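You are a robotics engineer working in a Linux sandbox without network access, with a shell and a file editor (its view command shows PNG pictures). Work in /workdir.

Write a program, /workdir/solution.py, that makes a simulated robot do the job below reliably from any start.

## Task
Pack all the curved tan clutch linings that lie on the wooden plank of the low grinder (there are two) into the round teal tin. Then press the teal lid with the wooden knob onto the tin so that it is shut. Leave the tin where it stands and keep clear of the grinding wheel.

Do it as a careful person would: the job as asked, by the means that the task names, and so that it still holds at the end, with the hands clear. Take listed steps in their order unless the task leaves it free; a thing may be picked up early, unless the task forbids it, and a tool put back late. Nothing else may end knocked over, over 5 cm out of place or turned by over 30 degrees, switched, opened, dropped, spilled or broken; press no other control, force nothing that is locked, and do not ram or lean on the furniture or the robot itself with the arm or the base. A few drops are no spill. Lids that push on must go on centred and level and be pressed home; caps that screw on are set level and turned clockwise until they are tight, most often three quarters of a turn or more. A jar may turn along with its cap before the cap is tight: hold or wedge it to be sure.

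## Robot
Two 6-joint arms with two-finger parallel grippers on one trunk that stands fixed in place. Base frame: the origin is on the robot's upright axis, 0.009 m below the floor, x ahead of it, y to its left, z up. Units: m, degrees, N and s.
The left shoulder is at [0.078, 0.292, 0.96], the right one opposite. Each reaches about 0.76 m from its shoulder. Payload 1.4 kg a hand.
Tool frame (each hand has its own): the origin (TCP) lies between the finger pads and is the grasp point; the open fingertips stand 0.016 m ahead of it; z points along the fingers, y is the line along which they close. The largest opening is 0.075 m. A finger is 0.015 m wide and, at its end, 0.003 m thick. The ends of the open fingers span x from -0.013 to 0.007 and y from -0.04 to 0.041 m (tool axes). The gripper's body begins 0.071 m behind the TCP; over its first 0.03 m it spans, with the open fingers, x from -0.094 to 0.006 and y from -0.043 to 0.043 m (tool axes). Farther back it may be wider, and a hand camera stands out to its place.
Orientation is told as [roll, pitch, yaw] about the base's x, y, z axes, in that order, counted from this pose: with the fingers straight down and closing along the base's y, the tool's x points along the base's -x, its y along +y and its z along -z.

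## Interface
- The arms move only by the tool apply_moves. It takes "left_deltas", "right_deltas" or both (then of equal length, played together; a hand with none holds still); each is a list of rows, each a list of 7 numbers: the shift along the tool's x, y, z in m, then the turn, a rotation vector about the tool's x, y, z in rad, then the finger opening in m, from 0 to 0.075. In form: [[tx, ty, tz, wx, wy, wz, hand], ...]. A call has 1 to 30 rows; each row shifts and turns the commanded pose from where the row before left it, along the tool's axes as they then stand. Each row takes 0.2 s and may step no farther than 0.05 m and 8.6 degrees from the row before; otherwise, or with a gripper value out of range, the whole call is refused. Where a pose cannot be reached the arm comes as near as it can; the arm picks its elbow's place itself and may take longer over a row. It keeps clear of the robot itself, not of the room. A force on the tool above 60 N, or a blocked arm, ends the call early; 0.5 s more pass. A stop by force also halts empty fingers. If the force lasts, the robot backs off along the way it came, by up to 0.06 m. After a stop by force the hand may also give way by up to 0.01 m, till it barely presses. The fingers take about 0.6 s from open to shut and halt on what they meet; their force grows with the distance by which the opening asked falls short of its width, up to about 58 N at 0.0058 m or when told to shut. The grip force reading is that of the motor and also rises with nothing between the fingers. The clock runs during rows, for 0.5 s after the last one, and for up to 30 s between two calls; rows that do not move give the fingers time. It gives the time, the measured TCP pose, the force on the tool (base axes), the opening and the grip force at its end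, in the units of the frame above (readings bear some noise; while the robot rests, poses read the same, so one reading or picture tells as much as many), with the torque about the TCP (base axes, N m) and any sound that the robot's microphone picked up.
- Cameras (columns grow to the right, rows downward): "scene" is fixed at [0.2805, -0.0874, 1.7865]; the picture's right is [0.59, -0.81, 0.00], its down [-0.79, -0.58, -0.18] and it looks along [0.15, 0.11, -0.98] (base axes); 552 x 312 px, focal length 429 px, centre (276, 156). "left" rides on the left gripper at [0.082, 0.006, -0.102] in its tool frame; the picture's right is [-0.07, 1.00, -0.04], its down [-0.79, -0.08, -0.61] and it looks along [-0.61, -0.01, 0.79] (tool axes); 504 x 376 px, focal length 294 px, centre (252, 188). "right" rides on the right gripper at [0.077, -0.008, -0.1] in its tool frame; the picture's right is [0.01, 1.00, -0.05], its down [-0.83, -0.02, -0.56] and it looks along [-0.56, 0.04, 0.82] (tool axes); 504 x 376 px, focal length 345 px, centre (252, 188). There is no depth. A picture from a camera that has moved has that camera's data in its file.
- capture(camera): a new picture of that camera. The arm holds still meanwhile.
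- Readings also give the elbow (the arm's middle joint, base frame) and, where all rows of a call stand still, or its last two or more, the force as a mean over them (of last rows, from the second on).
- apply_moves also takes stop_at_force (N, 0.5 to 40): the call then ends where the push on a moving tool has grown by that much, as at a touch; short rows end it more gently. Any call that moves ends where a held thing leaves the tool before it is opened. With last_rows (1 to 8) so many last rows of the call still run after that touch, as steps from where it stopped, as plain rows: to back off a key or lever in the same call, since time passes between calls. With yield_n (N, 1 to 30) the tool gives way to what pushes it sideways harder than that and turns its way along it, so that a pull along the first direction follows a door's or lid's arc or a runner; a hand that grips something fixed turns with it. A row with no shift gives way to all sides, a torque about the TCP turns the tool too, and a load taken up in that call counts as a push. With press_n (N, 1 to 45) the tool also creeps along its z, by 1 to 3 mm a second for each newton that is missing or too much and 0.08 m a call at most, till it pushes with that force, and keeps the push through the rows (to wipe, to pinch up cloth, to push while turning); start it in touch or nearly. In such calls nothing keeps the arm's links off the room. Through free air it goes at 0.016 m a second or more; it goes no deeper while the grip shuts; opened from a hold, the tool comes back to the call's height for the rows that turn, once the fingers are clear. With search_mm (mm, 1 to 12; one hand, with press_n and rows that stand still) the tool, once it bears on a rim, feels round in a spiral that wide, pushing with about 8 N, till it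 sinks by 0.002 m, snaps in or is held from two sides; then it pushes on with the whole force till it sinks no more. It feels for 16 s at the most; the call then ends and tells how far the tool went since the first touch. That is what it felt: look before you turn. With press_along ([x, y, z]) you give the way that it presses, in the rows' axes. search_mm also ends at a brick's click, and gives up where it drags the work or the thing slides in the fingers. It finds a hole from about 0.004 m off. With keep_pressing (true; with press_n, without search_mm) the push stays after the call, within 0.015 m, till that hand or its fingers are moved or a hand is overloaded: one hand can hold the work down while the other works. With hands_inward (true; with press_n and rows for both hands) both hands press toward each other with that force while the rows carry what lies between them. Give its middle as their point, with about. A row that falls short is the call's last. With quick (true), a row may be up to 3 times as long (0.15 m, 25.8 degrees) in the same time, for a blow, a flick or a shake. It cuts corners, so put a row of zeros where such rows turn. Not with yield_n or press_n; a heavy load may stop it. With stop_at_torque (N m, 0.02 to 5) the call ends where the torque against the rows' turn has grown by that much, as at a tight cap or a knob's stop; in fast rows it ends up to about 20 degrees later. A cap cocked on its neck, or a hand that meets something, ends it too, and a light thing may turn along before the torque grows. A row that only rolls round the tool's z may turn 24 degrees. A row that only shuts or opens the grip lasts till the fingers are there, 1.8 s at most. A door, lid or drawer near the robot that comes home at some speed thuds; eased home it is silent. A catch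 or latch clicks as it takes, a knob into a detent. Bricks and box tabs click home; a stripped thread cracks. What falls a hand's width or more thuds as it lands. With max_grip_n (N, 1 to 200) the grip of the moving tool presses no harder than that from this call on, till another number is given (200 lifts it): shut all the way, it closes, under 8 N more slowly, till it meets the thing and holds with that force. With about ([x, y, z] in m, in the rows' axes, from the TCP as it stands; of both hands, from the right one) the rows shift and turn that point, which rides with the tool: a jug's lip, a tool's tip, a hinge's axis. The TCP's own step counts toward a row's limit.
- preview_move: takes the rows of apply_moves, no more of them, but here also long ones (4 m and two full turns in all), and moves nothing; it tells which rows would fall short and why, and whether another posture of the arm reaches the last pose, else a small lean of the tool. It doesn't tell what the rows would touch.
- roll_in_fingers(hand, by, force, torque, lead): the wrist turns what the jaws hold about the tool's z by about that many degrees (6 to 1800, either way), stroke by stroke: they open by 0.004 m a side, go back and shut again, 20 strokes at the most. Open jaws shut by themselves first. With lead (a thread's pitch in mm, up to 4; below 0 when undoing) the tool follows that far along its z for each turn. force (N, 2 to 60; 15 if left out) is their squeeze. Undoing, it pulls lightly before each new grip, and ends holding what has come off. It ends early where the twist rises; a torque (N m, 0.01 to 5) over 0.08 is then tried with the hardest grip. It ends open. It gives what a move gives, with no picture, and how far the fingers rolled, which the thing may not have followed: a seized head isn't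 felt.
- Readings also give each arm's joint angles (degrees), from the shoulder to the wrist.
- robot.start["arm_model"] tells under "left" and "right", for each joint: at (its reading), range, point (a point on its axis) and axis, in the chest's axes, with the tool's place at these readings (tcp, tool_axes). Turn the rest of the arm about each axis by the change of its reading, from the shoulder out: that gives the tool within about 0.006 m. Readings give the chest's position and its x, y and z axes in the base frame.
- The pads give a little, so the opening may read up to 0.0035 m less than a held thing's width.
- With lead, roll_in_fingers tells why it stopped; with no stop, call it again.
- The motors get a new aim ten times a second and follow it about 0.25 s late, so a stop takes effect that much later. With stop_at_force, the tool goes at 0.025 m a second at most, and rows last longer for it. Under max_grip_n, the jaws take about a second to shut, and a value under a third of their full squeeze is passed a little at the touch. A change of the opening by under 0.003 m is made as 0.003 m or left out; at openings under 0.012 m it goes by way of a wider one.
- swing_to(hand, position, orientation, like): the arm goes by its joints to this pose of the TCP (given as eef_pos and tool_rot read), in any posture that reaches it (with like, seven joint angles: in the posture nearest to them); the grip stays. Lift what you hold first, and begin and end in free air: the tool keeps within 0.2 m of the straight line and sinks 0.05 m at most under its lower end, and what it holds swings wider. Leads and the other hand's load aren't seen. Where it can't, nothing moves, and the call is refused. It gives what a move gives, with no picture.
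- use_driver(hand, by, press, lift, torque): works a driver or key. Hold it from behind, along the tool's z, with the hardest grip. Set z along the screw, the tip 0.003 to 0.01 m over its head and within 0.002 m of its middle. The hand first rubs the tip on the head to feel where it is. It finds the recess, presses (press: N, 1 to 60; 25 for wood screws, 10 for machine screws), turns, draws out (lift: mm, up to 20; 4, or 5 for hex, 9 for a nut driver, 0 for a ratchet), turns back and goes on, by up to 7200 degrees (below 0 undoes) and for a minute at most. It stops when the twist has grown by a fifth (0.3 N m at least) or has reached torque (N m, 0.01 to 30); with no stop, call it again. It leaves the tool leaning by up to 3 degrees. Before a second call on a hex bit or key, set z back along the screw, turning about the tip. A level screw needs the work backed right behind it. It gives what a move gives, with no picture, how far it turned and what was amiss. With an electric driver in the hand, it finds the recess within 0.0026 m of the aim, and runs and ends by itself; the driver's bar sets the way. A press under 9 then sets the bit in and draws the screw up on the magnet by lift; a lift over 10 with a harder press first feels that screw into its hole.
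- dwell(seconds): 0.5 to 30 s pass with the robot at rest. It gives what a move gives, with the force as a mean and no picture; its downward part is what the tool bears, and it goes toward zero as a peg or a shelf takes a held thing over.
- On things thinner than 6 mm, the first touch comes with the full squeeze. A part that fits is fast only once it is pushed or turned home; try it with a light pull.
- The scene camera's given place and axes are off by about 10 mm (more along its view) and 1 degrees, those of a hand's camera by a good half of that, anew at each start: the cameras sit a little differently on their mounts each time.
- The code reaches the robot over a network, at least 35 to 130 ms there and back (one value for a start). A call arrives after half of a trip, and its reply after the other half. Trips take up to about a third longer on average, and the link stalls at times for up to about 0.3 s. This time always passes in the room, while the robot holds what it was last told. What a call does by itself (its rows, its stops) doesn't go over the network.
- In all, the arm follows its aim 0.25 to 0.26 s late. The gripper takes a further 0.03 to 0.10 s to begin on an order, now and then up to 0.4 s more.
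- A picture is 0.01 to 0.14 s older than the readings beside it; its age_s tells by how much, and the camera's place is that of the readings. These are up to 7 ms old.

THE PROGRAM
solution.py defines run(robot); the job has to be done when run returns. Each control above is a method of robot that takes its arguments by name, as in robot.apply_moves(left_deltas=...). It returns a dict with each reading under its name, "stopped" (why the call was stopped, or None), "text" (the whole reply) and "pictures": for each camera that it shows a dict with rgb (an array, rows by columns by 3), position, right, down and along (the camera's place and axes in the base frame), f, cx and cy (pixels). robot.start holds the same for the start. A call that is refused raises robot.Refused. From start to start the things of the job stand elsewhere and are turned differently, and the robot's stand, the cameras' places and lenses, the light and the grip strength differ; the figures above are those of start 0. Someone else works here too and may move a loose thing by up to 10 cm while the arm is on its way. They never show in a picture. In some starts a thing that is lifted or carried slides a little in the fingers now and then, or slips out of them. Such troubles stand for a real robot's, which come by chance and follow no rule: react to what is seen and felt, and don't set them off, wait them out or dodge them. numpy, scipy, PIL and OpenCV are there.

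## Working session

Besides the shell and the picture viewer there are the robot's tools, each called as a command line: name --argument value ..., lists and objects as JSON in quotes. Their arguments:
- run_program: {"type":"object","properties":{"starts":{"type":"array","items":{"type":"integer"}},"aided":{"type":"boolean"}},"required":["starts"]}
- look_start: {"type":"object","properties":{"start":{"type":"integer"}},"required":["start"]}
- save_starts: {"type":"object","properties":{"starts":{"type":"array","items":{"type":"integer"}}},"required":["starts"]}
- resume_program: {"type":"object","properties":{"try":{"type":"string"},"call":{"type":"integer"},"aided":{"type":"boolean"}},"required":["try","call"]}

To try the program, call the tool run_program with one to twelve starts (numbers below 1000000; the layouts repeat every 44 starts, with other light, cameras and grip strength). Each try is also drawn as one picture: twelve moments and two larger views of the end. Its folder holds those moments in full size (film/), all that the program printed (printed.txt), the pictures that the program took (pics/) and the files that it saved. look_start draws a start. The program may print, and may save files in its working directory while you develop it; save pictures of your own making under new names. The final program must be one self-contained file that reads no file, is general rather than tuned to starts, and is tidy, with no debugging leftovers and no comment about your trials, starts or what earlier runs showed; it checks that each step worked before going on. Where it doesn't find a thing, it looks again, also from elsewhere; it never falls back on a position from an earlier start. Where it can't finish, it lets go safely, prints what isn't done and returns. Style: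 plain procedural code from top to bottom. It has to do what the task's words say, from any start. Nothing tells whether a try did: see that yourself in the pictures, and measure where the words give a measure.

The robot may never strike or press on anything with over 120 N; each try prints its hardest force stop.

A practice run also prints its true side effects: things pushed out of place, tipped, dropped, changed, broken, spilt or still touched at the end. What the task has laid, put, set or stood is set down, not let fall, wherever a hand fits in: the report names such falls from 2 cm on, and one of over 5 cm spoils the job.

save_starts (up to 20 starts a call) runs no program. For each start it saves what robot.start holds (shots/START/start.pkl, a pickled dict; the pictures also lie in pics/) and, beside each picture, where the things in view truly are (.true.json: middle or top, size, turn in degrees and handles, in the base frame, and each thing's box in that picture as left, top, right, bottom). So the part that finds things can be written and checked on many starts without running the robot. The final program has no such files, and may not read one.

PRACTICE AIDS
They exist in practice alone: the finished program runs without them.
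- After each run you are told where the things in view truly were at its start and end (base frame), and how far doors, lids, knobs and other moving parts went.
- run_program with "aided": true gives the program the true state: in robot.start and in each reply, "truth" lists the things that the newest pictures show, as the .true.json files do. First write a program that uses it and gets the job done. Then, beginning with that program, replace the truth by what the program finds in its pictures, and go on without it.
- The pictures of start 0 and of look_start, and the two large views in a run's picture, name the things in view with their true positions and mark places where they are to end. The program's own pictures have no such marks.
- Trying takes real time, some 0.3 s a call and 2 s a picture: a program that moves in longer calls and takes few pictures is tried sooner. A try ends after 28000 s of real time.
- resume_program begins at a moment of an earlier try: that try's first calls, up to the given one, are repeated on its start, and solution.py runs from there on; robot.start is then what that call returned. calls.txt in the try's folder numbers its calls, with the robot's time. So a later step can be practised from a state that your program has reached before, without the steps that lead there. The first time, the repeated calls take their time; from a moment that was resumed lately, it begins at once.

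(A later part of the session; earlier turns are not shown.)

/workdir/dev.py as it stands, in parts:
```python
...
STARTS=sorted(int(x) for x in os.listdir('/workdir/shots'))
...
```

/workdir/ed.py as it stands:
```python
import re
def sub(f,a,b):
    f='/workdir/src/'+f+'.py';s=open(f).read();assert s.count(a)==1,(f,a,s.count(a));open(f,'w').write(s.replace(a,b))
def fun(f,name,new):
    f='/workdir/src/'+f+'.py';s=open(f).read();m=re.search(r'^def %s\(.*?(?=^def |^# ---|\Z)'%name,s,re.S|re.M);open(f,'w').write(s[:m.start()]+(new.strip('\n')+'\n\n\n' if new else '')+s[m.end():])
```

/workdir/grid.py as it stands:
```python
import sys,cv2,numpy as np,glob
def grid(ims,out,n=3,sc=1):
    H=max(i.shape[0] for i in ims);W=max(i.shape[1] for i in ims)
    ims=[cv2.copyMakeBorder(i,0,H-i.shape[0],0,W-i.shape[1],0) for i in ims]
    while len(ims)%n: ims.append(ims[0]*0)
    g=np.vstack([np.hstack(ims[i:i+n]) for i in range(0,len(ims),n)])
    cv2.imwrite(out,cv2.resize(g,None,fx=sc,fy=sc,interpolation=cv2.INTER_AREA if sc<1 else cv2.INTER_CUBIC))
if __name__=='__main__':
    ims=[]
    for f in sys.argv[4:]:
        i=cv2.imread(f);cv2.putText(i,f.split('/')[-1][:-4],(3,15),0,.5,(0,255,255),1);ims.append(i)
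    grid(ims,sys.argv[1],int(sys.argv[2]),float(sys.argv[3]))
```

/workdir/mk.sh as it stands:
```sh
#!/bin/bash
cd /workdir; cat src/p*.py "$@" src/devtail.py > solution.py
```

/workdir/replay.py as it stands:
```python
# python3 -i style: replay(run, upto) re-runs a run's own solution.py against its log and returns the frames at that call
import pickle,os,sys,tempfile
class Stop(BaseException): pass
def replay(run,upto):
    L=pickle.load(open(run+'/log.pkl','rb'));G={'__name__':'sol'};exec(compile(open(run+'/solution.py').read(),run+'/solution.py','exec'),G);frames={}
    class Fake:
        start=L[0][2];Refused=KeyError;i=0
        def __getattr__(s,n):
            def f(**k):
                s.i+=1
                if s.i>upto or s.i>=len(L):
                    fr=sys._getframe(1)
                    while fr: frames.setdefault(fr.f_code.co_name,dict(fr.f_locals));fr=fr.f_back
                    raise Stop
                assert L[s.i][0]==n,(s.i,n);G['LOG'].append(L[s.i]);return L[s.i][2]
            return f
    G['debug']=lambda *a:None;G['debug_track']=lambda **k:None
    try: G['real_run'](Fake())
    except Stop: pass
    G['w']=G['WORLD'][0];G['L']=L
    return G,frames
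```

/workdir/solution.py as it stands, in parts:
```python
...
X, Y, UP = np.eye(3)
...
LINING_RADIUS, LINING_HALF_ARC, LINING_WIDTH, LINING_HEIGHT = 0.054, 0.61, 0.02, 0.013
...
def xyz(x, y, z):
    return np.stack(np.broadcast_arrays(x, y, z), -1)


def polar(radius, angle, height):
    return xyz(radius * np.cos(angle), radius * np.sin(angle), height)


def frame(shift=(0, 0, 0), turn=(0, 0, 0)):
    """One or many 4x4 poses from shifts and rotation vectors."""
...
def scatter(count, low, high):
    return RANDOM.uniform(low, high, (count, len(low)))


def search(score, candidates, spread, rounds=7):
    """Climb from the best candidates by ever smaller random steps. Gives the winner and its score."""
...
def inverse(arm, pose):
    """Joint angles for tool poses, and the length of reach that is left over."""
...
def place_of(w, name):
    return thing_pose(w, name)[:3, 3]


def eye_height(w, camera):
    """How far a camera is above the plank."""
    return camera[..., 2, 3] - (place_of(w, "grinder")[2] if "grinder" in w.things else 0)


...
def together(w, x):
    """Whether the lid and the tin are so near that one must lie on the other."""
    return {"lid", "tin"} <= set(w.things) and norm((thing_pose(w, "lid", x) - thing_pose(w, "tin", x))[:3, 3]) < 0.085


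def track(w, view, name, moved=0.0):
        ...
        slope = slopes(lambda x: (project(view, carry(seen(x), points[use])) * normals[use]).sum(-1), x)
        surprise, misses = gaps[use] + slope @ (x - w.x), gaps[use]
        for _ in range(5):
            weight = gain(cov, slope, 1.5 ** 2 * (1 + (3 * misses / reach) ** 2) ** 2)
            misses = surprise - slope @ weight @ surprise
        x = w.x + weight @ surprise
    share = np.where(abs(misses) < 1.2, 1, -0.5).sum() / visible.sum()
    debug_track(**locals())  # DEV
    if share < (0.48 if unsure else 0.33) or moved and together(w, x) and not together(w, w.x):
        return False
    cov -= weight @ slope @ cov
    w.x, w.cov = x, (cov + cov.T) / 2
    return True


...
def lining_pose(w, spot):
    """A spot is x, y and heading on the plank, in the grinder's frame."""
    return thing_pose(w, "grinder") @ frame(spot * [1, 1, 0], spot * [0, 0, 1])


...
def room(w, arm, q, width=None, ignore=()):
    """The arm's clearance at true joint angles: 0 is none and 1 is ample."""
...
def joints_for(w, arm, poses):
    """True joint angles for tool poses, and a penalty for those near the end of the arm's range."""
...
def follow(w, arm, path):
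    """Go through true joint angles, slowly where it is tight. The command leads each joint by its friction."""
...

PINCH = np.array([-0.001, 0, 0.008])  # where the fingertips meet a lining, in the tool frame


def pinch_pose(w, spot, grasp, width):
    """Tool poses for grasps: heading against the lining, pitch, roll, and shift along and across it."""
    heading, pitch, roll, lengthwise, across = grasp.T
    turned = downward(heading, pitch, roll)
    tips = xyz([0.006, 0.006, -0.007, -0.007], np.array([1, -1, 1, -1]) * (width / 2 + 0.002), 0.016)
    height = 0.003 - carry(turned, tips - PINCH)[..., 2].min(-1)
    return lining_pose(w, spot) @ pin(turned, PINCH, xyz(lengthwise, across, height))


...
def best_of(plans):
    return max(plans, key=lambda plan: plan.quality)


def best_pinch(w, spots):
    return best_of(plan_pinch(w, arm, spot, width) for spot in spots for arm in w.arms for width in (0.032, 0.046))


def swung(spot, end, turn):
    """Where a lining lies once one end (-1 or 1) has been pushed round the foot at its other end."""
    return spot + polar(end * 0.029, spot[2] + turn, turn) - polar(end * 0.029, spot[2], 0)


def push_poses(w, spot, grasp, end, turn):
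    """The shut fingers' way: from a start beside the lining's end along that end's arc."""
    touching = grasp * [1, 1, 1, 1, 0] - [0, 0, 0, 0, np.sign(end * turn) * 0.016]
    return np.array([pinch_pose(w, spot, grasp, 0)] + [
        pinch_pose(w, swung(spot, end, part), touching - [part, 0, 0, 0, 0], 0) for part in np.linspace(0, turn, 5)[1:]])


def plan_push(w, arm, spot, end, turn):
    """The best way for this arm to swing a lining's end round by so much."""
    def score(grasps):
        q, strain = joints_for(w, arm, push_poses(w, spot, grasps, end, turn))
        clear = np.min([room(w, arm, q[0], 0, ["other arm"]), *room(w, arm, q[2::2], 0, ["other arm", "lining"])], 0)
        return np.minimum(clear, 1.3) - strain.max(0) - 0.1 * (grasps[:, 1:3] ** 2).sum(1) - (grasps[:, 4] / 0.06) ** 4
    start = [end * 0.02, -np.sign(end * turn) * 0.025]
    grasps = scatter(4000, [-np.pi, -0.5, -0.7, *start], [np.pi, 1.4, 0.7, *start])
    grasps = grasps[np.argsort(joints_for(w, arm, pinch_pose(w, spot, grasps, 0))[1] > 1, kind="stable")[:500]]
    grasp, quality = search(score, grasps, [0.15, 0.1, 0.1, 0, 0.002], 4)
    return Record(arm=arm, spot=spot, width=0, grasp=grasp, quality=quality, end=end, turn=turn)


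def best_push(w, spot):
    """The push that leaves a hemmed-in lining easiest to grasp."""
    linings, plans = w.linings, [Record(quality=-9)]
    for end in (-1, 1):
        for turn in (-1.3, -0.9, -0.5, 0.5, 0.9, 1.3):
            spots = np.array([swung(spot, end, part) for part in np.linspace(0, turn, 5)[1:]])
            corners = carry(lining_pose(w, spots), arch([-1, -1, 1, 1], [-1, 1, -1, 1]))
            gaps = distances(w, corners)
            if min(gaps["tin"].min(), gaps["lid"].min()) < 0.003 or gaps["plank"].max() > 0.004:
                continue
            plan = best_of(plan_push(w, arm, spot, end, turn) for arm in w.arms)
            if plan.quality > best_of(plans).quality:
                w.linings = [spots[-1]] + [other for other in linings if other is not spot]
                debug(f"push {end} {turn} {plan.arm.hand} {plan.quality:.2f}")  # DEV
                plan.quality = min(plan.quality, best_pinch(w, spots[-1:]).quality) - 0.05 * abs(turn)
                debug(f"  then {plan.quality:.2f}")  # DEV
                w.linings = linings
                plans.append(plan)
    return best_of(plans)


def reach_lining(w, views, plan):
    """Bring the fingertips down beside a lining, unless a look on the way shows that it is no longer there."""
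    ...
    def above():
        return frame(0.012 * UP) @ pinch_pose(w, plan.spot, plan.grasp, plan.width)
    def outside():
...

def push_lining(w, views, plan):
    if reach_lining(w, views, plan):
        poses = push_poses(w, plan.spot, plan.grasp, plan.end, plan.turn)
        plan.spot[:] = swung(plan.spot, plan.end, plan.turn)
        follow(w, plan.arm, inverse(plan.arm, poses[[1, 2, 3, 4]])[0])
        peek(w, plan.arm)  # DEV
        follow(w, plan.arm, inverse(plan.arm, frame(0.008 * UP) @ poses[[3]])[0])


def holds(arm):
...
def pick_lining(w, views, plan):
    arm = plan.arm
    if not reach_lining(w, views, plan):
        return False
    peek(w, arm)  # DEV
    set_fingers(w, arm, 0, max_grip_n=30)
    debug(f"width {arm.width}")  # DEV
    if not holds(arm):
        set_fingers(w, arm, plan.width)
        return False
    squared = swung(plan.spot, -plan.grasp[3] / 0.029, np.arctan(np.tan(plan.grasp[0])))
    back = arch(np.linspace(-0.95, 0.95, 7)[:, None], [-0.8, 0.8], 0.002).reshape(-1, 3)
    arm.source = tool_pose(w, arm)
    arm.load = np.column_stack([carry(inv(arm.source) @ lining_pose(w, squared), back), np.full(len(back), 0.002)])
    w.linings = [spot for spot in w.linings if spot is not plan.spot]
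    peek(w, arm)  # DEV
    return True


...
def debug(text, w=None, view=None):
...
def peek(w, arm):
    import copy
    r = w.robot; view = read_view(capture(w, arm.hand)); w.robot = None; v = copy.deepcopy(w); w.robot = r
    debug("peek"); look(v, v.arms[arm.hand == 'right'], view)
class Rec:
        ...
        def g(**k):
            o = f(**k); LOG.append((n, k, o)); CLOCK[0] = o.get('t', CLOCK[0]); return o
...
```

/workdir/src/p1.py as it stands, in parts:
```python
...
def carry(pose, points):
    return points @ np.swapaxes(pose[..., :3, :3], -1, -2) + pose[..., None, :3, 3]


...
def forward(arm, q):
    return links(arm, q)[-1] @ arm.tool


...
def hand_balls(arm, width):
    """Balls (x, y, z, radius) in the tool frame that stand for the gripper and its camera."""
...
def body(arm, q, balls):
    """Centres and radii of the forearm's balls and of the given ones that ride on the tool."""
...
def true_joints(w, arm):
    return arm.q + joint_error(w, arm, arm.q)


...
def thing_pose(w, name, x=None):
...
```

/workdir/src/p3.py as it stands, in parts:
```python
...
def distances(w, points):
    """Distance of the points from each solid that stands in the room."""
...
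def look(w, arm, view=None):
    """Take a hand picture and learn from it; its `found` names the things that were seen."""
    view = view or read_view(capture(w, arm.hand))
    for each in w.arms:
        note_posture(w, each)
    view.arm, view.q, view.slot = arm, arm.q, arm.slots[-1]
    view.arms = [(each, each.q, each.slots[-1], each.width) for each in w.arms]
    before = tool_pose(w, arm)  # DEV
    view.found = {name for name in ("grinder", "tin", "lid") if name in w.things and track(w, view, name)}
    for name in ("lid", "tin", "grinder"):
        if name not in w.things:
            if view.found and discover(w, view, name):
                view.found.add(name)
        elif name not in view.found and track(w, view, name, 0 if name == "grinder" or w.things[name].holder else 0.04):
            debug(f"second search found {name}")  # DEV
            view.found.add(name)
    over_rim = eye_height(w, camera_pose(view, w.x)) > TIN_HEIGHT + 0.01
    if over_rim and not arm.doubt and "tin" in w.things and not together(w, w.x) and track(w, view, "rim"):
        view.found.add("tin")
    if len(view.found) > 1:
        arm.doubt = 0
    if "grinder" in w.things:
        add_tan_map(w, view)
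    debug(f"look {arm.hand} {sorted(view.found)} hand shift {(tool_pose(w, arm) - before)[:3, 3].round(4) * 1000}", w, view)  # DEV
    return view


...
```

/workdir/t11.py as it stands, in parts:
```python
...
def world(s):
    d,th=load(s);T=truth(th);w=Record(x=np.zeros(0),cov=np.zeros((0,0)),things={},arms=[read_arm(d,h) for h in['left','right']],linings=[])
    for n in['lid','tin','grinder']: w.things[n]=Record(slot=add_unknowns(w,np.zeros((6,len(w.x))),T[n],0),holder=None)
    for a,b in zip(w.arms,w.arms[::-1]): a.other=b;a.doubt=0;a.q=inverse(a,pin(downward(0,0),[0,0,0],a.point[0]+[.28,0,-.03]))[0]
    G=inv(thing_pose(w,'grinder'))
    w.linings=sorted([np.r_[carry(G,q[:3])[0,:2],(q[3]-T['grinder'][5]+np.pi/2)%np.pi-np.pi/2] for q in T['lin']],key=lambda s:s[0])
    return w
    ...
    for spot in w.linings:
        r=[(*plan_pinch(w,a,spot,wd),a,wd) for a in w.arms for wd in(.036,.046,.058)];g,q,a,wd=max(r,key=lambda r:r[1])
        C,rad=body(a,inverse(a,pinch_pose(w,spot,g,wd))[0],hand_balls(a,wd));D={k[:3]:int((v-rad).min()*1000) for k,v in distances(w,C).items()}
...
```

```bash
cd /workdir && sed -n '/^\[40 /,/^\[100 /p' runs/022_start57/dbg.txt | grep -v "peek\|refined" | sed "s/hand shift//; s/'//g; s/  */ /g; s/grinder/gr/g; s/ t=[0-9]*//" | cut -c1-130 | tr '\n' ';'; ls runs/022_start57/*.jpg | xargs -n1 basename | sed 's/.jpg//' | tr '\n' ' '
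```

```text
[40] look right [gr, lid, tin] [ 1.8 -2. -1.4] gr:0.86/37/0.19 tin:0.73/62/0.25 lid:1.00/54/0.19 rim:0.85/40/0.60;[40] lining [-0.0473 -0.0147 1.7461] 0.74;[40] pinch [-0.0473 -0.0147 1.7461] left 0.032 [-0.3503 1.0939 -0.224 -0.0022 0.0019] 0.51;[40] push -1 -0.9 left 0.71;[40] then 0.07;[40] push -1 -0.5 left 0.71;[40] then 0.69;[40] push -1 0.5 left 1.23;[40] then -0.68;[40] push -1 0.9 left 0.81;[40] then -1.04;[40] PUSH left -1 -0.5 [-3.1325 -0.0492 0.7134 -0.02 -0.0246] 0.69;[40] route 1 1 enough 2.0 got 3.1 ends 3.1 9.8;[41] route 1 1 enough 2.0 got 2.6 ends 9.9 2.6;[44] look left [gr] [-0.9 3.1 -5.5] gr:1.00/14/0.15;[44] close look 0.73 of 0.83;[44] route 2 6 enough 2.0 got 2.6 ends 2.1 0.1;[46] look left [] [0. 0. 0.];[46] close look 0.93 of 1.00;[46] glide [ -1.1 -1.3 -13.7] 0.6;[47] glide [ 0.8 -0.9 1.4] 0.2;[49] look left [] [0. 0. 0.];[51] route 6 1 enough 2.0 got 2.4 ends -1.1 9.8;[53] route 1 1 enough 2.0 got 4.9 ends 9.8 5.3;[55] look right [lid, tin] [ 1.8 -0.9 1.6] tin:0.64/52/0.30 lid:0.81/31/0.18 rim:0.95/28/0.40;[55] route 1 1 enough 2.0 got 4.1 ends 5.3 4.1;[57] look right [lid, tin] [ 0.7 -0.5 1.2] tin:0.70/64/0.36 lid:0.83/50/0.17 rim:0.89/40/0.60;[57] lining [-0.0759 0.0009 1.7346] 0.71;[57] pinch [-0.0759 0.0009 1.7346] right 0.032 [-0.215 1.1588 -0.0043 -0.0106 -0.0022] -0.05;[57] push 1 -1.3 right -1.79;[57] then -1.86;[57] push 1 -0.9 right -1.47;[57] then -1.51;[57] push 1 -0.5 right -1.27;[57] then -1.30;[57] route 1 1 enough 2.0 got 3.0 ends 4.1 3.1;[59] look right [gr, lid, tin] [0.3 0.8 0.7] gr:0.78/23/0.28 tin:0.54/42/0.62 lid:1.00/23/0.26;[59] close look 0.15 of 0.17;[59] route 1 11 enough 2.0 got 3.0 ends 3.1 0.4;[61] look right [] [0. 0. 0.];[61] close look 0.00 of 0.00;[61] glide [ -0.7 -0.3 -11.1] 0.1;[62] glide [-7.1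 -5.3 -9.8] 2.3;[63] glide [-6.8 -5. -9.6] 2.4;[64] glide [-5.7 -4.3 -9.1] 2.4;[66] look right [] [0. 0. 0.];[67] width 0.0002;[69] route 4 1 enough 2.0 got 2.2 ends 0.8 5.2;[71] look right [lid, tin] [-1.2 1.2 0.3] tin:0.67/64/0.20 lid:0.76/51/0.18 rim:0.96/40/0.60;[71] route 1 1 enough 2.0 got 3.2 ends 5.1 3.2;[73] look right [gr, lid, tin] [ 0.4 -0.7 -0.3] gr:0.84/40/0.17 tin:0.81/64/0.30 lid:1.00/54/0.19 rim:0.71/40/0.80;[73] lining [-0.0759 -0.0001 1.7376] 0.65;[73] pinch [-0.0759 -0.0001 1.7376] right 0.032 [-0.1789 1.1673 -0.0162 -0.0108 -0.0022] -0.04;[73] push 1 -1.3 right -1.77;[73] then -1.84;[73] push 1 -0.9 right -1.50;[73] then -1.54;[73] push 1 -0.5 right -1.12;[73] then -1.14;[73] route 1 1 enough 2.0 got 3.1 ends 3.2 3.1;[75] look right [gr, lid, tin] [-0. -0.2 -0.3] gr:0.77/22/0.20 tin:0.56/41/0.56 lid:1.00/23/0.25;[75] close look 0.14 of 0.16;[75] route 1 11 enough 2.0 got 2.9 ends 2.9 0.4;[77] look right [] [0. 0. 0.];[77] close look 0.00 of 0.00;[77] glide [ -0. 0.5 -10.9] 1.1;[78] glide [-6.7 -4.6 -9.4] 2.0;[79] glide [-5.3 -4.6 -9.5] 2.4;[80] glide [-4.7 -4.3 -9.1] 2.4;[82] look right [] [0. 0. 0.];[83] width 0.0;[85] route 4 1 enough 2.0 got 2.3 ends 1.0 3.5;[88] look right [lid, tin] [-0.7 1.6 -0.3] tin:0.54/64/0.25 lid:0.73/52/0.19 rim:1.00/29/0.61;[88] route 1 1 enough 2.0 got 3.2 ends 3.5 3.2;[90] look right [gr, lid, tin] [ 0.7 -0.7 -0.1] gr:0.88/40/0.18 tin:0.80/64/0.34 lid:1.00/54/0.20 rim:0.70/40/0.60;[90] lining [-0.0772 0.0012 1.7453] 0.68;[90] pinch [-0.0772 0.0012 1.7453] right 0.032 [-0.255 1.1745 0.0348 -0.0099 -0.0023] -0.16;[90] push 1 -1.3 right -1.80;[90] then -1.87;[90] push 1 -0.9 right -1.57;[90] then -1.61;[90] push 1 -0.5 right -1.21;[90] then -1.24;[90] route 1 1 enough 2.0 got 2.6 ends 3.2 2.6;[92] look right [gr, lid, tin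] [-0.1 0.1 -0.2] gr:0.89/18/0.07 tin:0.58/50/0.39 lid:0.78/20/0.30;[92] close look 0.20 of 0.27;[92] route 2 10 enough 2.0 got 2.6 ends 2.1 0.3;[94] look right [] [0. 0. 0.];[94] close look 0.00 of 0.00;[94] glide [ 2.9 2.3 -8.3] 1.1;[95] glide [2.3 1.9 1.2] 0.4;[96] glide [1.2 1. 2.2] 0.5;[97] glide [0.4 0.4 0.9] 0.1;[98] look right [] [0. 0. 0.];[99] width 0.0191;v007_left v009_left v012_right v014_right v017_right v019_right v023_right v025_right v027_right v031_right v035_right v037_right v040_right v044_left v046_left v049_left v055_right v057_right v059_right v061_right v066_right v071_right v073_right v075_right v077_right v082_right v088_right v090_right v092_right v094_right v098_right v100_right v102_right v107_right v112_right v116_left v118_left v123_left v124_right v126_left v127_right v129_left v130_right v139_right 
```

```bash
cd /workdir && R=runs/022_start57; python3 grid.py g.jpg 4 0.7 $R/v040_right.jpg $R/v046_left.jpg $R/v049_left.jpg $R/v057_right.jpg $R/v059_right.jpg $R/v061_right.jpg $R/v066_right.jpg $R/v098_right.jpg
```

```text
(no output)
```

View /workdir/g.jpg

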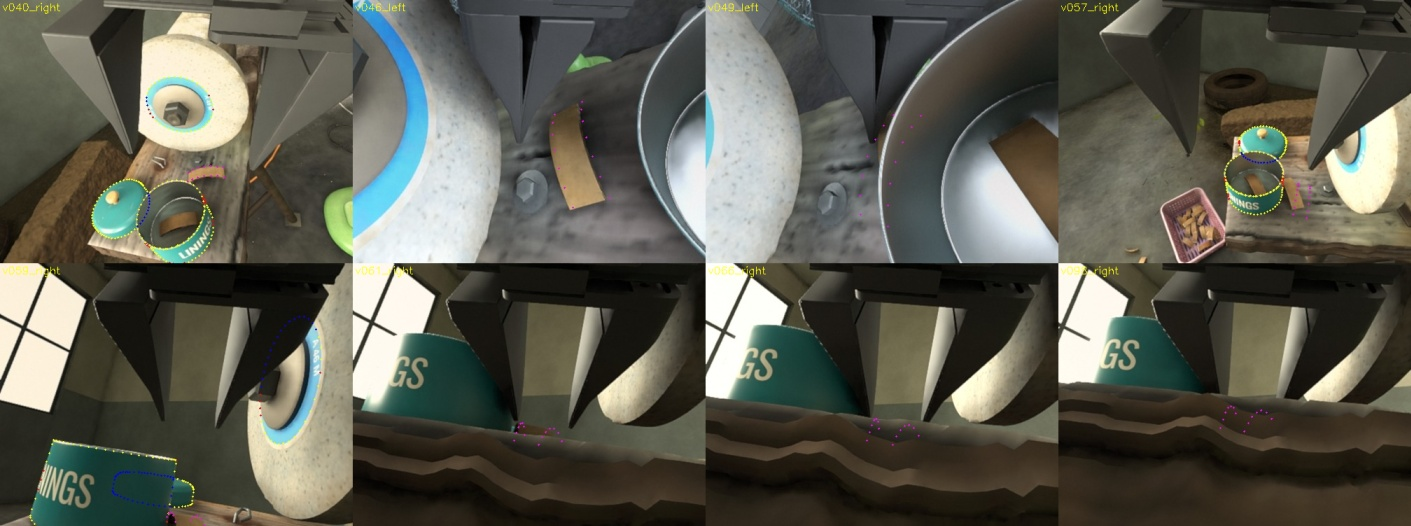

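```bash
cd /workdir && printf 'def run(robot):\n    robot.dwell(seconds=0.5)\n    raise SystemExit("idle probe")\n' > solution.py
```

```text
(no output)
```

resume_program --try "022_start57" --call 57 --aided true

```text
start 57: the program crashed; ended at 132 s after 1 calls; force stops 0; side effects: none; picture: runs/023_start57/film.png
truly, at the start (base frame, m): clutch lining middle [0.492, -0.033, 0.563], turned -139.0 degrees; packing tin middle [0.466, 0.057, 0.581], turned -90.0 degrees; clutch lining middle [0.405, 0.011, 0.563], turned -71.0 degrees; low grinder wheel middle [0.622, -0.219, 0.681], turned to -0.0 degrees (shut 0.0, open 360.0); low grinder switch middle [0.578, -0.26, 0.593], turned to -12.0 degrees (shut -12.0, open 12.0); lid middle [0.576, 0.097, 0.578], turned -90.0 degrees
truly, at the end (base frame, m): clutch lining middle [0.49, -0.001, 0.563], turned -139.0 degrees; packing tin middle [0.466, 0.057, 0.581], turned -90.0 degrees; clutch lining middle [0.469, 0.056, 0.567], turned -127.0 degrees; lid middle [0.576, 0.097, 0.578], turned -90.0 degrees; low grinder wheel middle [0.622, -0.219, 0.681], turned to -0.2 degrees (shut 0.0, open 360.0)
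truly, parts that move: low grinder wheel turns from 0 (shut) to 360 (open) degrees: -0 at the start, -0.2 to -0 on the way, -0.2 at the end; low grinder switch turns from -12 (shut) to 12 (open) degrees: -12 at the start, -12 to -12 on the way, -12 at the end; fan rotor turns from 0 (shut) to 360 (open) degrees: 0 at the start, 0 to 0 on the way, 0 at the end
idle probe
```

resume_program --try "022_start57" --call 46 --aided true

```text
start 57: the program crashed; ended at 110 s after 1 calls; force stops 0; side effects: none; picture: runs/024_start57/film.png
truly, at the start (base frame, m): clutch lining middle [0.492, -0.033, 0.563], turned -139.0 degrees; packing tin middle [0.466, 0.057, 0.581], turned -90.0 degrees; clutch lining middle [0.405, 0.011, 0.563], turned -71.0 degrees; low grinder wheel middle [0.622, -0.219, 0.681], turned to -0.0 degrees (shut 0.0, open 360.0); low grinder switch middle [0.578, -0.26, 0.593], turned to -12.0 degrees (shut -12.0, open 12.0); lid middle [0.576, 0.097, 0.578], turned -90.0 degrees
truly, at the end (base frame, m): clutch lining middle [0.492, -0.033, 0.563], turned -139.0 degrees; packing tin middle [0.466, 0.057, 0.581], turned -90.0 degrees; clutch lining middle [0.469, 0.056, 0.567], turned -127.0 degrees; lid middle [0.576, 0.097, 0.578], turned -90.0 degrees; low grinder switch middle [0.578, -0.26, 0.593], turned to -12.0 degrees (shut -12.0, open 12.0); low grinder wheel middle [0.622, -0.219, 0.681], turned to -0.0 degrees (shut 0.0, open 360.0); fan rotor middle [0.12, -0.421, 0.541], turned to 0.0 degrees (shut 0.0, open 360.0)
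truly, parts that move: low grinder wheel turns from 0 (shut) to 360 (open) degrees: -0 at the start, -0 to -0 on the way, -0 at the end; low grinder switch turns from -12 (shut) to 12 (open) degrees: -12 at the start, -12 to -12 on the way, -12 at the end; fan rotor turns from 0 (shut) to 360 (open) degrees: 0 at the start, 0 to 0 on the way, 0 at the end
idle probe
```

```bash
cd /workdir && export OMP_NUM_THREADS=1; cat > t33.py <<'EOF'
import sys,numpy as np
from replay import replay
for c in map(int,sys.argv[3:]):
    G,F=replay('runs/'+sys.argv[1],c);globals().update({k:v for k,v in G.items() if k[0]!='_'})
    arm=w.arms[sys.argv[2]=='right'];q=true_joints(w,arm);balls=hand_balls(arm,arm.width);C,r=body(arm,q,balls)
    Gi=inv(thing_pose(w,'grinder'))
    print(c,L[c][0],'err',np.degrees(q-arm.q).round(1))
    for k,v in distances(w,C).items():
        i=np.argmin(v-r);print('  ',k,round((v-r)[i]*1000,1),'ball',i,(carry(inv(forward(arm,q)),C[i])[0]*1000).round(),r[i],(carry(Gi,C[i])[0]*1000).round())
EOF
python3 t33.py 022_start57 left 46 & python3 t33.py 022_start57 left 47 > /tmp/a.txt; wait; cat /tmp/a.txt
```

```text
46 capture err [ 0.4 -0.  -0.1  0.2  0.  -0.6]
   grinder 3.3 ball 20 [ 5.  3. 10.] 0.001 [-17. -23.  25.]
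   plank 16.3 ball 9 [-8. -2. 15.] 0.001 [-14. -35.  17.]
   lid 90.0 ball 215 [  94.   14. -116.] 0.021 [-107.   45.  131.]
   tin 18.9 ball 199 [ -2. -35. -78.] 0.009 [-99. -49.  66.]
   lining 13.7 ball 25 [-16.  -4.   4.] 0.001 [-21. -45.  24.]
47 apply_moves err [ 0.4 -0.1 -0.1  0.2  0.1 -0.6]
   grinder 11.8 ball 66 [-20.   9. -18.] 0.001 [-25. -53.  34.]
   plank 1.3 ball 9 [-8. -2. 15.] 0.001 [-15. -37.   2.]
   lid 77.6 ball 215 [  94.   14. -116.] 0.021 [-108.   43.  115.]
   tin 15.6 ball 199 [ -2. -35. -78.] 0.009 [-99. -52.  51.]
   lining 13.3 ball 81 [  5. -11. -23.] 0.001 [-49. -32.  26.]
```

```bash
cd /workdir && ./mk.sh; export OMP_NUM_THREADS=1; cat > t34.py <<'EOF'
from t11 import *
from solution import *
for s in STARTS[int(sys.argv[1])::2]:
    w=world(s);w.linings=w.linings[1:];spot=w.linings[0];p=best_pinch(w,[spot]);a=p.arm;g=p.grasp
    P=pinch_pose(w,spot,g,p.width);C,rad=body(a,inverse(a,np.array([P,frame(.012*UP)@P]))[0],hand_balls(a,p.width));D={k[:3]:int((v-rad).min()*1000) for k,v in distances(w,C).items()}
    tin=carry(inv(thing_pose(w,'grinder')),place_of(w,'tin'))[0]*1000
    if p.quality<0.9: print(f"{p.quality:5.2f} s{s:2d} tin({tin[0]:.0f},{tin[1]:.0f}) ({spot[0]*1000:4.0f},{spot[1]*1000:4.0f},{np.degrees(spot[2]):4.0f}) {a.hand[0]} {p.width} psi{(np.degrees(g[0])+90)%180-90:4.0f} pitch{np.degrees(g[1]):4.0f} roll{np.degrees(g[2]):4.0f} len{g[3]*1000:4.0f} wheel{D['gri']:3d} tin{D['tin']:3d} eye{eye_height(w,P@a.mount)*1000:4.0f} strain {joints_for(w,a,P)[1]:.2f}")
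EOF
python3 t34.py 0 > /tmp/a.txt & python3 t34.py 1 > /tmp/b.txt; wait; cat /tmp/a.txt /tmp/b.txt | sort -g
```

```text
-0.88 s25 tin(-136,11) ( -31,  61, -60) r 0.032 psi -46 pitch  45 roll -14 len -15 wheel  2 tin  1 eye  39 strain 0.00
-0.63 s22 tin(-137,10) ( -37, -31, -39) r 0.046 psi -64 pitch  65 roll -11 len -14 wheel  8 tin 10 eye -13 strain 0.00
-0.53 s 9 tin(-137,9) ( -45, -24, -30) r 0.046 psi -72 pitch  68 roll -10 len -11 wheel 12 tin  4 eye -21 strain 0.00
-0.45 s20 tin(-138,9) ( -39, -26, -48) r 0.046 psi -55 pitch  71 roll -10 len -13 wheel  7 tin  8 eye -24 strain 0.00
-0.26 s18 tin(-137,10) ( -39, -43, -28) r 0.046 psi  56 pitch  63 roll  10 len   4 wheel 10 tin  6 eye  -8 strain 0.00
 0.05 s33 tin(-138,9) ( -33, -45, -20) r 0.046 psi  50 pitch  67 roll   9 len   0 wheel  9 tin  7 eye -17 strain 0.00
 0.12 s 0 tin(-137,10) ( -51,   7,  52) r 0.032 psi  16 pitch  76 roll   5 len  -8 wheel 12 tin  2 eye -38 strain 0.00
 0.22 s23 tin(-137,9) ( -50, -25,  15) r 0.046 psi  36 pitch  72 roll   7 len  -3 wheel 12 tin  3 eye -36 strain 0.00
 0.24 s27 tin(-138,9) ( -55,  -1, -68) r 0.032 psi -25 pitch  70 roll -11 len   1 wheel  8 tin  5 eye -22 strain 0.00
 0.30 s35 tin(-137,9) ( -44, -48, -21) r 0.032 psi  17 pitch  47 roll  12 len  -6 wheel 10 tin  6 eye  29 strain 0.00
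 0.34 s19 tin(-138,10) ( -42, -23,  18) r 0.046 psi  35 pitch  77 roll   6 len  -9 wheel 11 tin  6 eye -46 strain 0.00
 0.38 s10 tin(-137,10) ( -42, -53, -25) r 0.032 psi -13 pitch   1 roll -16 len  -2 wheel  9 tin 12 eye 120 strain 0.00
 0.41 s17 tin(-137,10) ( -51, -53, -24) r 0.046 psi  27 pitch  46 roll  13 len  -2 wheel 13 tin  7 eye  31 strain 0.02
 0.45 s39 tin(-137,10) ( -47, -47, -23) r 0.032 psi  15 pitch  47 roll  13 len  -5 wheel 12 tin  6 eye  32 strain 0.00
 0.47 s36 tin(-137,9) ( -58,  -3,  62) r 0.032 psi   5 pitch  70 roll   6 len  -8 wheel 12 tin  4 eye -21 strain 0.00
 0.53 s13 tin(-137,9) ( -47, -16, -80) r 0.032 psi -20 pitch  63 roll -12 len   0 wheel 12 tin 12 eye  -3 strain 0.00
 0.57 s24 tin(-137,10) ( -50, -30, -72) r 0.046 psi -32 pitch  64 roll -10 len  -2 wheel 12 tin 11 eye  -6 strain 0.00
 0.60 s21 tin(-137,9) ( -46,   5,  85) r 0.032 psi  -8 pitch  73 roll -10 len  -6 wheel 12 tin  7 eye -28 strain 0.00
 0.61 s11 tin(-137,10) ( -40, -42,   4) r 0.046 psi  33 pitch  71 roll  11 len  -2 wheel 12 tin  9 eye -32 strain 0.00
 0.62 s31 tin(-137,11) ( -55, -45, -11) r 0.032 psi   6 pitch  46 roll  13 len  -1 wheel 14 tin  5 eye  33 strain 0.00
 0.69 s 8 tin(-137,9) ( -53, -35,  20) r 0.046 psi  27 pitch  70 roll   9 len  -4 wheel 15 tin  7 eye -31 strain 0.00
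 0.73 s34 tin(-137,12) ( -61, -10,  60) r 0.032 psi   5 pitch  72 roll   6 len  -5 wheel 17 tin  6 eye -30 strain 0.00
 0.80 s 3 tin(-137,9) ( -35, -38,  18) r 0.046 psi  24 pitch  74 roll   8 len -11 wheel 13 tin 10 eye -34 strain 0.00
 0.80 s 4 tin(-137,10) ( -44, -60, -10) r 0.046 psi  33 pitch  59 roll   8 len   2 wheel 18 tin 11 eye   4 strain 0.00
 0.83 s40 tin(-137,10) ( -51, -19,  46) l 0.046 psi  14 pitch  80 roll   4 len  -8 wheel 15 tin  8 eye -47 strain 0.00
 0.87 s42 tin(-137,9) ( -59, -44,  13) r 0.046 psi  28 pitch  66 roll  10 len  -1 wheel 19 tin  9 eye -13 strain 0.00
 0.88 s 6 tin(-138,10) ( -46, -23,  80) r 0.032 psi  -3 pitch  66 roll -11 len  -2 wheel 14 tin 18 eye -10 strain 0.00
 0.89 s12 tin(-137,10) ( -36, -35,  27) r 0.046 psi  15 pitch  74 roll   6 len -11 wheel 13 tin  9 eye -30 strain 0.00
```

```bash
cd /workdir && rm -rf src_old3; cp -r src src_old3; cat > e.py <<'EOF'
from ed import *
fun('p4','plan_pinch','''
def pinch_score(w, arm, spot, grasps, width, ignore=("other arm",)):
    poses = pinch_pose(w, spot, grasps, width)
    q, strain = joints_for(w, arm, np.array([poses, ABOVE @ poses]))
    return (np.minimum(room(w, arm, q, width, ignore).min(0), 1.3) - strain[0] - 0.6 * np.sin(grasps[:, 0]) ** 2
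            - (grasps[:, 2] * (width + 0.02) / 0.02) ** 4 - np.square(grasps[:, [1, 3, 4]] / [3.2, 0.025, 0.01]).sum(1))


def in_reach(w, arm, poses):
    """The poses' numbers, those that the arm can take coming first."""
    return np.argsort(joints_for(w, arm, poses)[1] > 0.7, kind="stable")


def plan_pinch(w, arm, spot, width):
    """The best grasp of a lining with this arm and opening."""
    grasps = scatter(4000, [-np.pi, -0.5, -0.25, -0.008, 0], [np.pi, 1.4, 0.25, 0.008, 0])
    grasps = grasps[in_reach(w, arm, pinch_pose(w, spot, grasps, width))[:700]]
    grasp, quality = search(lambda g: pinch_score(w, arm, spot, g, width), grasps, [0.1, 0.1, 0.06, 0.003, 0.001], 6)
    return Record(arm=arm, spot=spot, width=width, grasp=grasp, quality=quality)
''')
sub('p4','''  # where the fingertips meet a lining, in the tool frame
''','''  # where the fingertips meet a lining, in the tool frame
ABOVE = frame(0.012 * UP)
''')
sub('p4','heading, pitch, roll, lengthwise, across = grasp.T\n','heading, pitch, roll, lengthwise, across = grasp.T[:5]\n')
fun('p4','swung','''
def spot_keys(spots):
    """Points whose distance tells how unlike two spots are."""
    return np.concatenate([spots[..., :2] / 0.02, polar(0.7, 2 * spots[..., 2], 0)], -1)


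def easy_spots(w, arm, near):
    """Free spots round about at which this arm could pinch a lining with room to spare."""
    spots = near + scatter(50000, [-0.12, -0.12, -np.pi], [0.06, 0.08, np.pi])
    gaps = distances(w, carry(lining_pose(w, spots), xyz([-0.035, -0.035, 0.035, 0.035], [-0.02, 0.02, -0.02, 0.02], 0)))
    spots = spots[(gaps["plank"].max(1) < 0.001) & (np.minimum(gaps["tin"], gaps["lid"]).min(1) > 0)]
    grasps = scatter(len(spots), [0, -0.3, -0.2, 0, 0], [0, 1.25, 0.2, 0, 0])
    picks = np.array_split(in_reach(w, arm, pinch_pose(w, spots, grasps, 0.036))[:5000], 10)
    return np.vstack([spots[i][pinch_score(w, arm, spots[i], grasps[i], 0.036, ["other arm", "lining"]) > 0.7] for i in picks])


def shoved(spot, fingers, ways):
    """Where a lining ends up, sliding and turning on its feet, as points go along ways given in its frame."""
    moves, each = np.zeros((len(ways), 3)), range(len(ways))
    for share in np.linspace(0, 1, 24):
        points = fingers + (share * ways - moves * [1, 1, 0])[:, None]
        x, y, z = np.moveaxis(carry(frame(turn=-moves * UP), points), -1, 0)
        beside = (abs(x) < 0.03) & (z < LINING_HEIGHT - x ** 2 / (2 * LINING_RADIUS))
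        depths = np.maximum(LINING_WIDTH / 2 + 0.001 - abs(y), 0) * beside
        touch = each, depths.argmax(1)
        slide = -np.sign(y[touch]) * depths[touch] / (1 + (x[touch] / 0.026) ** 2)
        moves += polar(slide, moves[:, 2] + np.pi / 2, slide * x[touch] / 0.026 ** 2)
    return spot + carry(frame(turn=spot * UP), moves)
''')
fun('p4','push_poses','''
def push_poses(w, spot, push):
    """The shut fingers' poses for pushes: a grasp beside the lining, then a way along and across it."""
    start = pinch_pose(w, spot, push, 0)
    way = xyz(*push.T[5:], 0) @ lining_pose(w, spot)[:3, :3].T
    return np.array([ABOVE @ start, start, frame(way / 2) @ start, frame(way) @ start, ABOVE @ frame(0.85 * way) @ start])
''')
fun('p4','plan_push','''
def plan_push(w, arm, spot, targets):
    """The push by this arm that brings a hemmed-in lining nearest to one of the target spots."""
    tips = np.array([ball[:3] for ball in hand_balls(arm, 0) if ball[2] > -0.01])
    def outcome(pushes, slip):
        fingers = carry(inv(lining_pose(w, spot)) @ pinch_pose(w, spot, pushes, 0), tips)
        return shoved(spot, fingers + slip * X, xyz(*pushes.T[5:], 0))
    def miss(spots):
        return cdist(spot_keys(spots), spot_keys(targets)).min(1, initial=9)
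    def score(pushes):
        q, strain = joints_for(w, arm, push_poses(w, spot, pushes))
        clear = np.min([*room(w, arm, q[:2], 0, ["other arm"]), *room(w, arm, q[2:], 0, ["other arm", "lining"])], 0)
        progress = miss(spot[None]) - np.max([miss(outcome(pushes, slip)) for slip in (-0.003, 0.003)], 0)
        return np.interp(clear, [-20, 0.6, 1.3], [-150, -1, 0]) - strain.max(0) + progress
    pushes = scatter(8000, [-np.pi, -0.5, -0.7, -0.03, 0.018, -0.025, -0.055], [np.pi, 1.3, 0.7, 0.03, 0.032, 0.025, -0.025])
    pushes[::2, [4, 6]] *= -1
    pushes = pushes[in_reach(w, arm, pinch_pose(w, spot, pushes, 0))[:2000]]
    push, quality = search(score, pushes, [0.2, 0.15, 0.15, 0.005, 0.003, 0.008, 0.008])
    return Record(arm=arm, spot=spot, width=0, grasp=push, quality=quality, outcome=outcome(push[None], 0)[0])
''')
fun('p4','best_push','''
def best_push(w, spot):
    targets = np.vstack([easy_spots(w, arm, spot) for arm in w.arms])
    debug(f"targets {len(targets)}")  # DEV
    return best_of(plan_push(w, arm, spot, targets) for arm in w.arms)
''')
sub('p4','return frame(0.012 * UP) @ pinch_pose(w, plan.spot','return ABOVE @ pinch_pose(w, plan.spot')
fun('p4','push_lining','''
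def push_lining(w, views, plan):
    if reach_lining(w, views, plan):
        poses = push_poses(w, plan.spot, plan.grasp)
        plan.spot[:] = plan.outcome
        follow(w, plan.arm, inverse(plan.arm, poses[2:4])[0])
        peek(w, plan.arm)  # DEV
        follow(w, plan.arm, inverse(plan.arm, poses[4:])[0])
''')
sub('p4','''    squared = swung(plan.spot, -plan.grasp[3] / 0.029, np.arctan(np.tan(plan.grasp[0])))
''','''    turn = np.arctan(np.tan(plan.grasp[0]))
    squared = plan.spot + polar(plan.grasp[3], plan.spot[2], turn) - polar(plan.grasp[3], plan.spot[2] + turn, 0)
''')
sub('p2','if share < (0.48 if unsure else 0.33) or','if share < (0.48 if unsure else 0.15 if together(w, w.x) else 0.3) or')
EOF
python3 e.py; ./mk.sh; export OMP_NUM_THREADS=1; cat > t35.py <<'EOF'
from t11 import *
import solution as S
from solution import *
S.debug=lambda t,*a:print('   ',t,end='')
def f(s): return f"({s[0]*1000:4.0f},{s[1]*1000:4.0f},{(np.degrees(s[2])+90)%180-90:4.0f})"
for s in map(int,sys.argv[1:]):
  w=world(s);w.linings=w.linings[1:]
  for k in range(3):
    spot=w.linings[0];t=time.time();p=best_push(w,spot);a=p.arm;g=p.grasp;t=time.time()-t
    P=push_poses(w,spot,g);C,rad=body(a,inverse(a,P)[0],hand_balls(a,0));D={k[:3]:int((v-rad).min()*1000) for k,v in distances(w,C).items()}
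    w.linings=[p.outcome];q=best_pinch(w,w.linings).quality
    print(f" s{s:2d} {f(spot)}->{f(p.outcome)} Q{p.quality:5.2f} then {q:5.2f} {a.hand[0]} ang{np.degrees(g[:3]).round()} at{(g[3:]*1000).round()} wheel{D['gri']:3d} tin{D['tin']:3d} {t:.0f}s")
    if q>.4 or p.quality<-1: break
EOF
python3 t35.py 25 22 9 20 18 33 > /tmp/a.txt & python3 t35.py 0 23 27 35 19 10 13 > /tmp/b.txt; wait; cat /tmp/a.txt /tmp/b.txt
```

```text
    targets 26 s25 ( -31,  61, -60)->( -31,  61, -60) Q-0.89 then -1.08 r ang[137.  29.  -6.] at[-29. -29.  -2.  11.] wheel 11 tin  4 4s
    targets 27 s25 ( -31,  61, -60)->( -31,  61, -60) Q-0.91 then -1.10 r ang[137.  28.  -9.] at[-27. -27.  -0.  11.] wheel 11 tin  4 4s
    targets 27 s25 ( -31,  61, -60)->( -31,  61, -60) Q-0.73 then -1.01 r ang[134.  29.  -6.] at[-29. -26.   0.   1.] wheel 12 tin  7 4s
    targets 31 s22 ( -37, -31, -39)->( -37, -31, -39) Q 0.00 then -0.63 r ang[ 91.  71. -12.] at[  3. -33. -14.  13.] wheel 36 tin 21 4s
    targets 33 s22 ( -37, -31, -39)->( -37, -31, -39) Q 0.00 then -0.65 r ang[93. 53. -9.] at[  4. -35. -27.  17.] wheel 19 tin 11 4s
    targets 47 s22 ( -37, -31, -39)->( -34, -28, -47) Q 0.02 then -0.62 r ang[115.  65.  -4.] at[-12. -27. -23.  22.] wheel 20 tin 13 4s
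    targets 52 s 9 ( -45, -24, -30)->( -42, -19, -17) Q 0.03 then -0.70 r ang[121.  70. -39.] at[ 28. -26.  -3.  21.] wheel 14 tin 41 4s
    targets 38 s 9 ( -42, -19, -17)->( -42, -19, -17) Q 0.00 then -0.70 l ang[ 63.  62. -17.] at[ -7. -31.  -9.   4.] wheel 37 tin  8 4s
    targets 37 s 9 ( -42, -19, -17)->( -42, -19, -17) Q 0.00 then -0.70 l ang[ 72.  61. -20.] at[-17. -33.   5.  -3.] wheel 44 tin 12 4s
    targets 28 s20 ( -39, -26, -48)->( -32, -22, -66) Q 0.09 then -0.45 r ang[132.  60. -15.] at[-22. -25.  -9.  26.] wheel 17 tin  9 4s
    targets 30 s20 ( -32, -22, -66)->( -32, -22, -66) Q 0.00 then -0.45 r ang[143.  66. -31.] at[ 26. -31.  30.  22.] wheel 16 tin 35 4s
    targets 30 s20 ( -32, -22, -66)->( -32, -22, -66) Q 0.00 then -0.45 r ang[-122.  -11.  -46.] at[ 33. -32.  20.  22.] wheel 17 tin 27 4s
    targets 30 s18 ( -39, -43, -28)->( -37, -39, -20) Q 0.07 then -0.08 r ang[104.  64. -36.] at[ -3. -30.  28.  23.] wheel 14 tin 36 4s
    targets 40 s18 ( -37, -39, -20)->( -37, -39, -20) Q 0.00 then -0.09 r ang[111.  46. -53.] at[-23. -34.  19.   9.] wheel 37 tin 11 4s
    targets 36 s18 ( -37, -39, -20)->( -37, -39, -20) Q 0.00 then -0.11 r ang[79. 60.  4.] at[ -5. -33. -25.  14.] wheel 17 tin 33 4s
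    targets 54 s33 ( -33, -45, -20)->( -33, -45, -20) Q 0.00 then  0.04 l ang[ 85.  45. -27.] at[ -6. -32. -10.  20.] wheel 22 tin 17 4s
    targets 56 s33 ( -33, -45, -20)->( -33, -45, -20) Q 0.00 then  0.05 l ang[ 76.  48. -26.] at[ -2. -27. -23.  12.] wheel 28 tin 12 4s
    targets 58 s33 ( -33, -45, -20)->( -33, -45, -20) Q 0.00 then  0.05 l ang[-50.  -7.  45.] at[-27. -35.  -6.  16.] wheel 52 tin 29 4s
    targets 55 s 0 ( -51,   7,  52)->( -51,   7,  52) Q 0.00 then  0.14 l ang[-15.  63.  -0.] at[-50. -25. -29.  34.] wheel 40 tin 11 4s
    targets 47 s 0 ( -51,   7,  52)->( -51,   7,  52) Q 0.00 then  0.14 l ang[-12.  66.  -7.] at[-40. -26. -26.  15.] wheel 33 tin 11 4s
    targets 40 s 0 ( -51,   7,  52)->( -51,   7,  52) Q 0.00 then  0.13 l ang[ -6.  62. -18.] at[-39. -31. -23.  13.] wheel 30 tin  9 4s
    targets 50 s23 ( -50, -25,  15)->( -50, -25,  15) Q 0.00 then  0.22 l ang[30. 51. -4.] at[-33. -33. -17.  19.] wheel 40 tin 13 4s
    targets 47 s23 ( -50, -25,  15)->( -50, -25,  15) Q 0.00 then  0.22 l ang[ 44.  45. -20.] at[-23. -26.  -3.  15.] wheel 25 tin  8 4s
    targets 46 s23 ( -50, -25,  15)->( -50, -25,  15) Q 0.00 then  0.22 l ang[-23.  46.  42.] at[-31. -27. -17.  11.] wheel 51 tin 13 4s
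    targets 61 s27 ( -55,  -1, -68)->( -55,  -1, -68) Q 0.00 then  0.25 l ang[-28. -18.  46.] at[ 41. -27.   7.  29.] wheel 22 tin 16 4s
    targets 50 s27 ( -55,  -1, -68)->( -55,  -1, -68) Q 0.00 then  0.25 l ang[128.  54. -17.] at[ 31. -32.  14.  27.] wheel 18 tin 11 4s
    targets 58 s27 ( -55,  -1, -68)->( -55,  -1, -68) Q 0.00 then  0.25 l ang[111.  62.  14.] at[ 42. -30.  13.   4.] wheel 20 tin 36 4s
    targets 27 s35 ( -44, -48, -21)->( -42, -42,  -7) Q 0.16 then  0.27 r ang[110.  47. -38.] at[ 31. -32. -10.  31.] wheel 14 tin 27 4s
    targets 30 s35 ( -42, -42,  -7)->( -42, -42,  -7) Q 0.00 then  0.27 l ang[-16.  32.  27.] at[-27. -37.  -8.  20.] wheel 32 tin 12 4s
    targets 20 s35 ( -42, -42,  -7)->( -41, -55,  17) Q 0.27 then  1.15 r ang[102.  48. -25.] at[-13.  31. -17. -47.] wheel 15 tin  9 4s
    targets 65 s19 ( -42, -23,  18)->( -43, -21,  20) Q 0.01 then  0.30 r ang[ 67.  51. -44.] at[-10. -32.  20.  14.] wheel 14 tin 12 4s
    targets 55 s19 ( -43, -21,  20)->( -46, -12,  28) Q 0.06 then  0.22 r ang[ 57.  60. -31.] at[-12. -31.  24.  30.] wheel 14 tin 15 4s
    targets 56 s19 ( -46, -12,  28)->( -46, -12,  28) Q 0.00 then  0.22 l ang[ 31.  50. -13.] at[-18. -32. -14.  19.] wheel 20 tin 16 4s
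    targets 50 s10 ( -42, -53, -25)->( -39, -45,  -9) Q 0.21 then  0.28 r ang[-170.    4.  -57.] at[  4. -31.  31.  32.] wheel 18 tin 54 4s
    targets 35 s10 ( -39, -45,  -9)->( -39, -45,  -9) Q 0.00 then  0.28 r ang[ 90.  57. -22.] at[-24. -34.  -2.  15.] wheel 51 tin 32 4s
    targets 46 s10 ( -39, -45,  -9)->( -39, -45,  -9) Q 0.00 then  0.27 r ang[70. 62.  7.] at[-17. -34.  -9.  19.] wheel 21 tin 43 3s
    targets 65 s13 ( -47, -16, -80)->( -47, -16, -80) Q 0.00 then  0.53 l ang[160.  60. -31.] at[ 34. -27.  17.  30.] wheel 26 tin 22 3s
```

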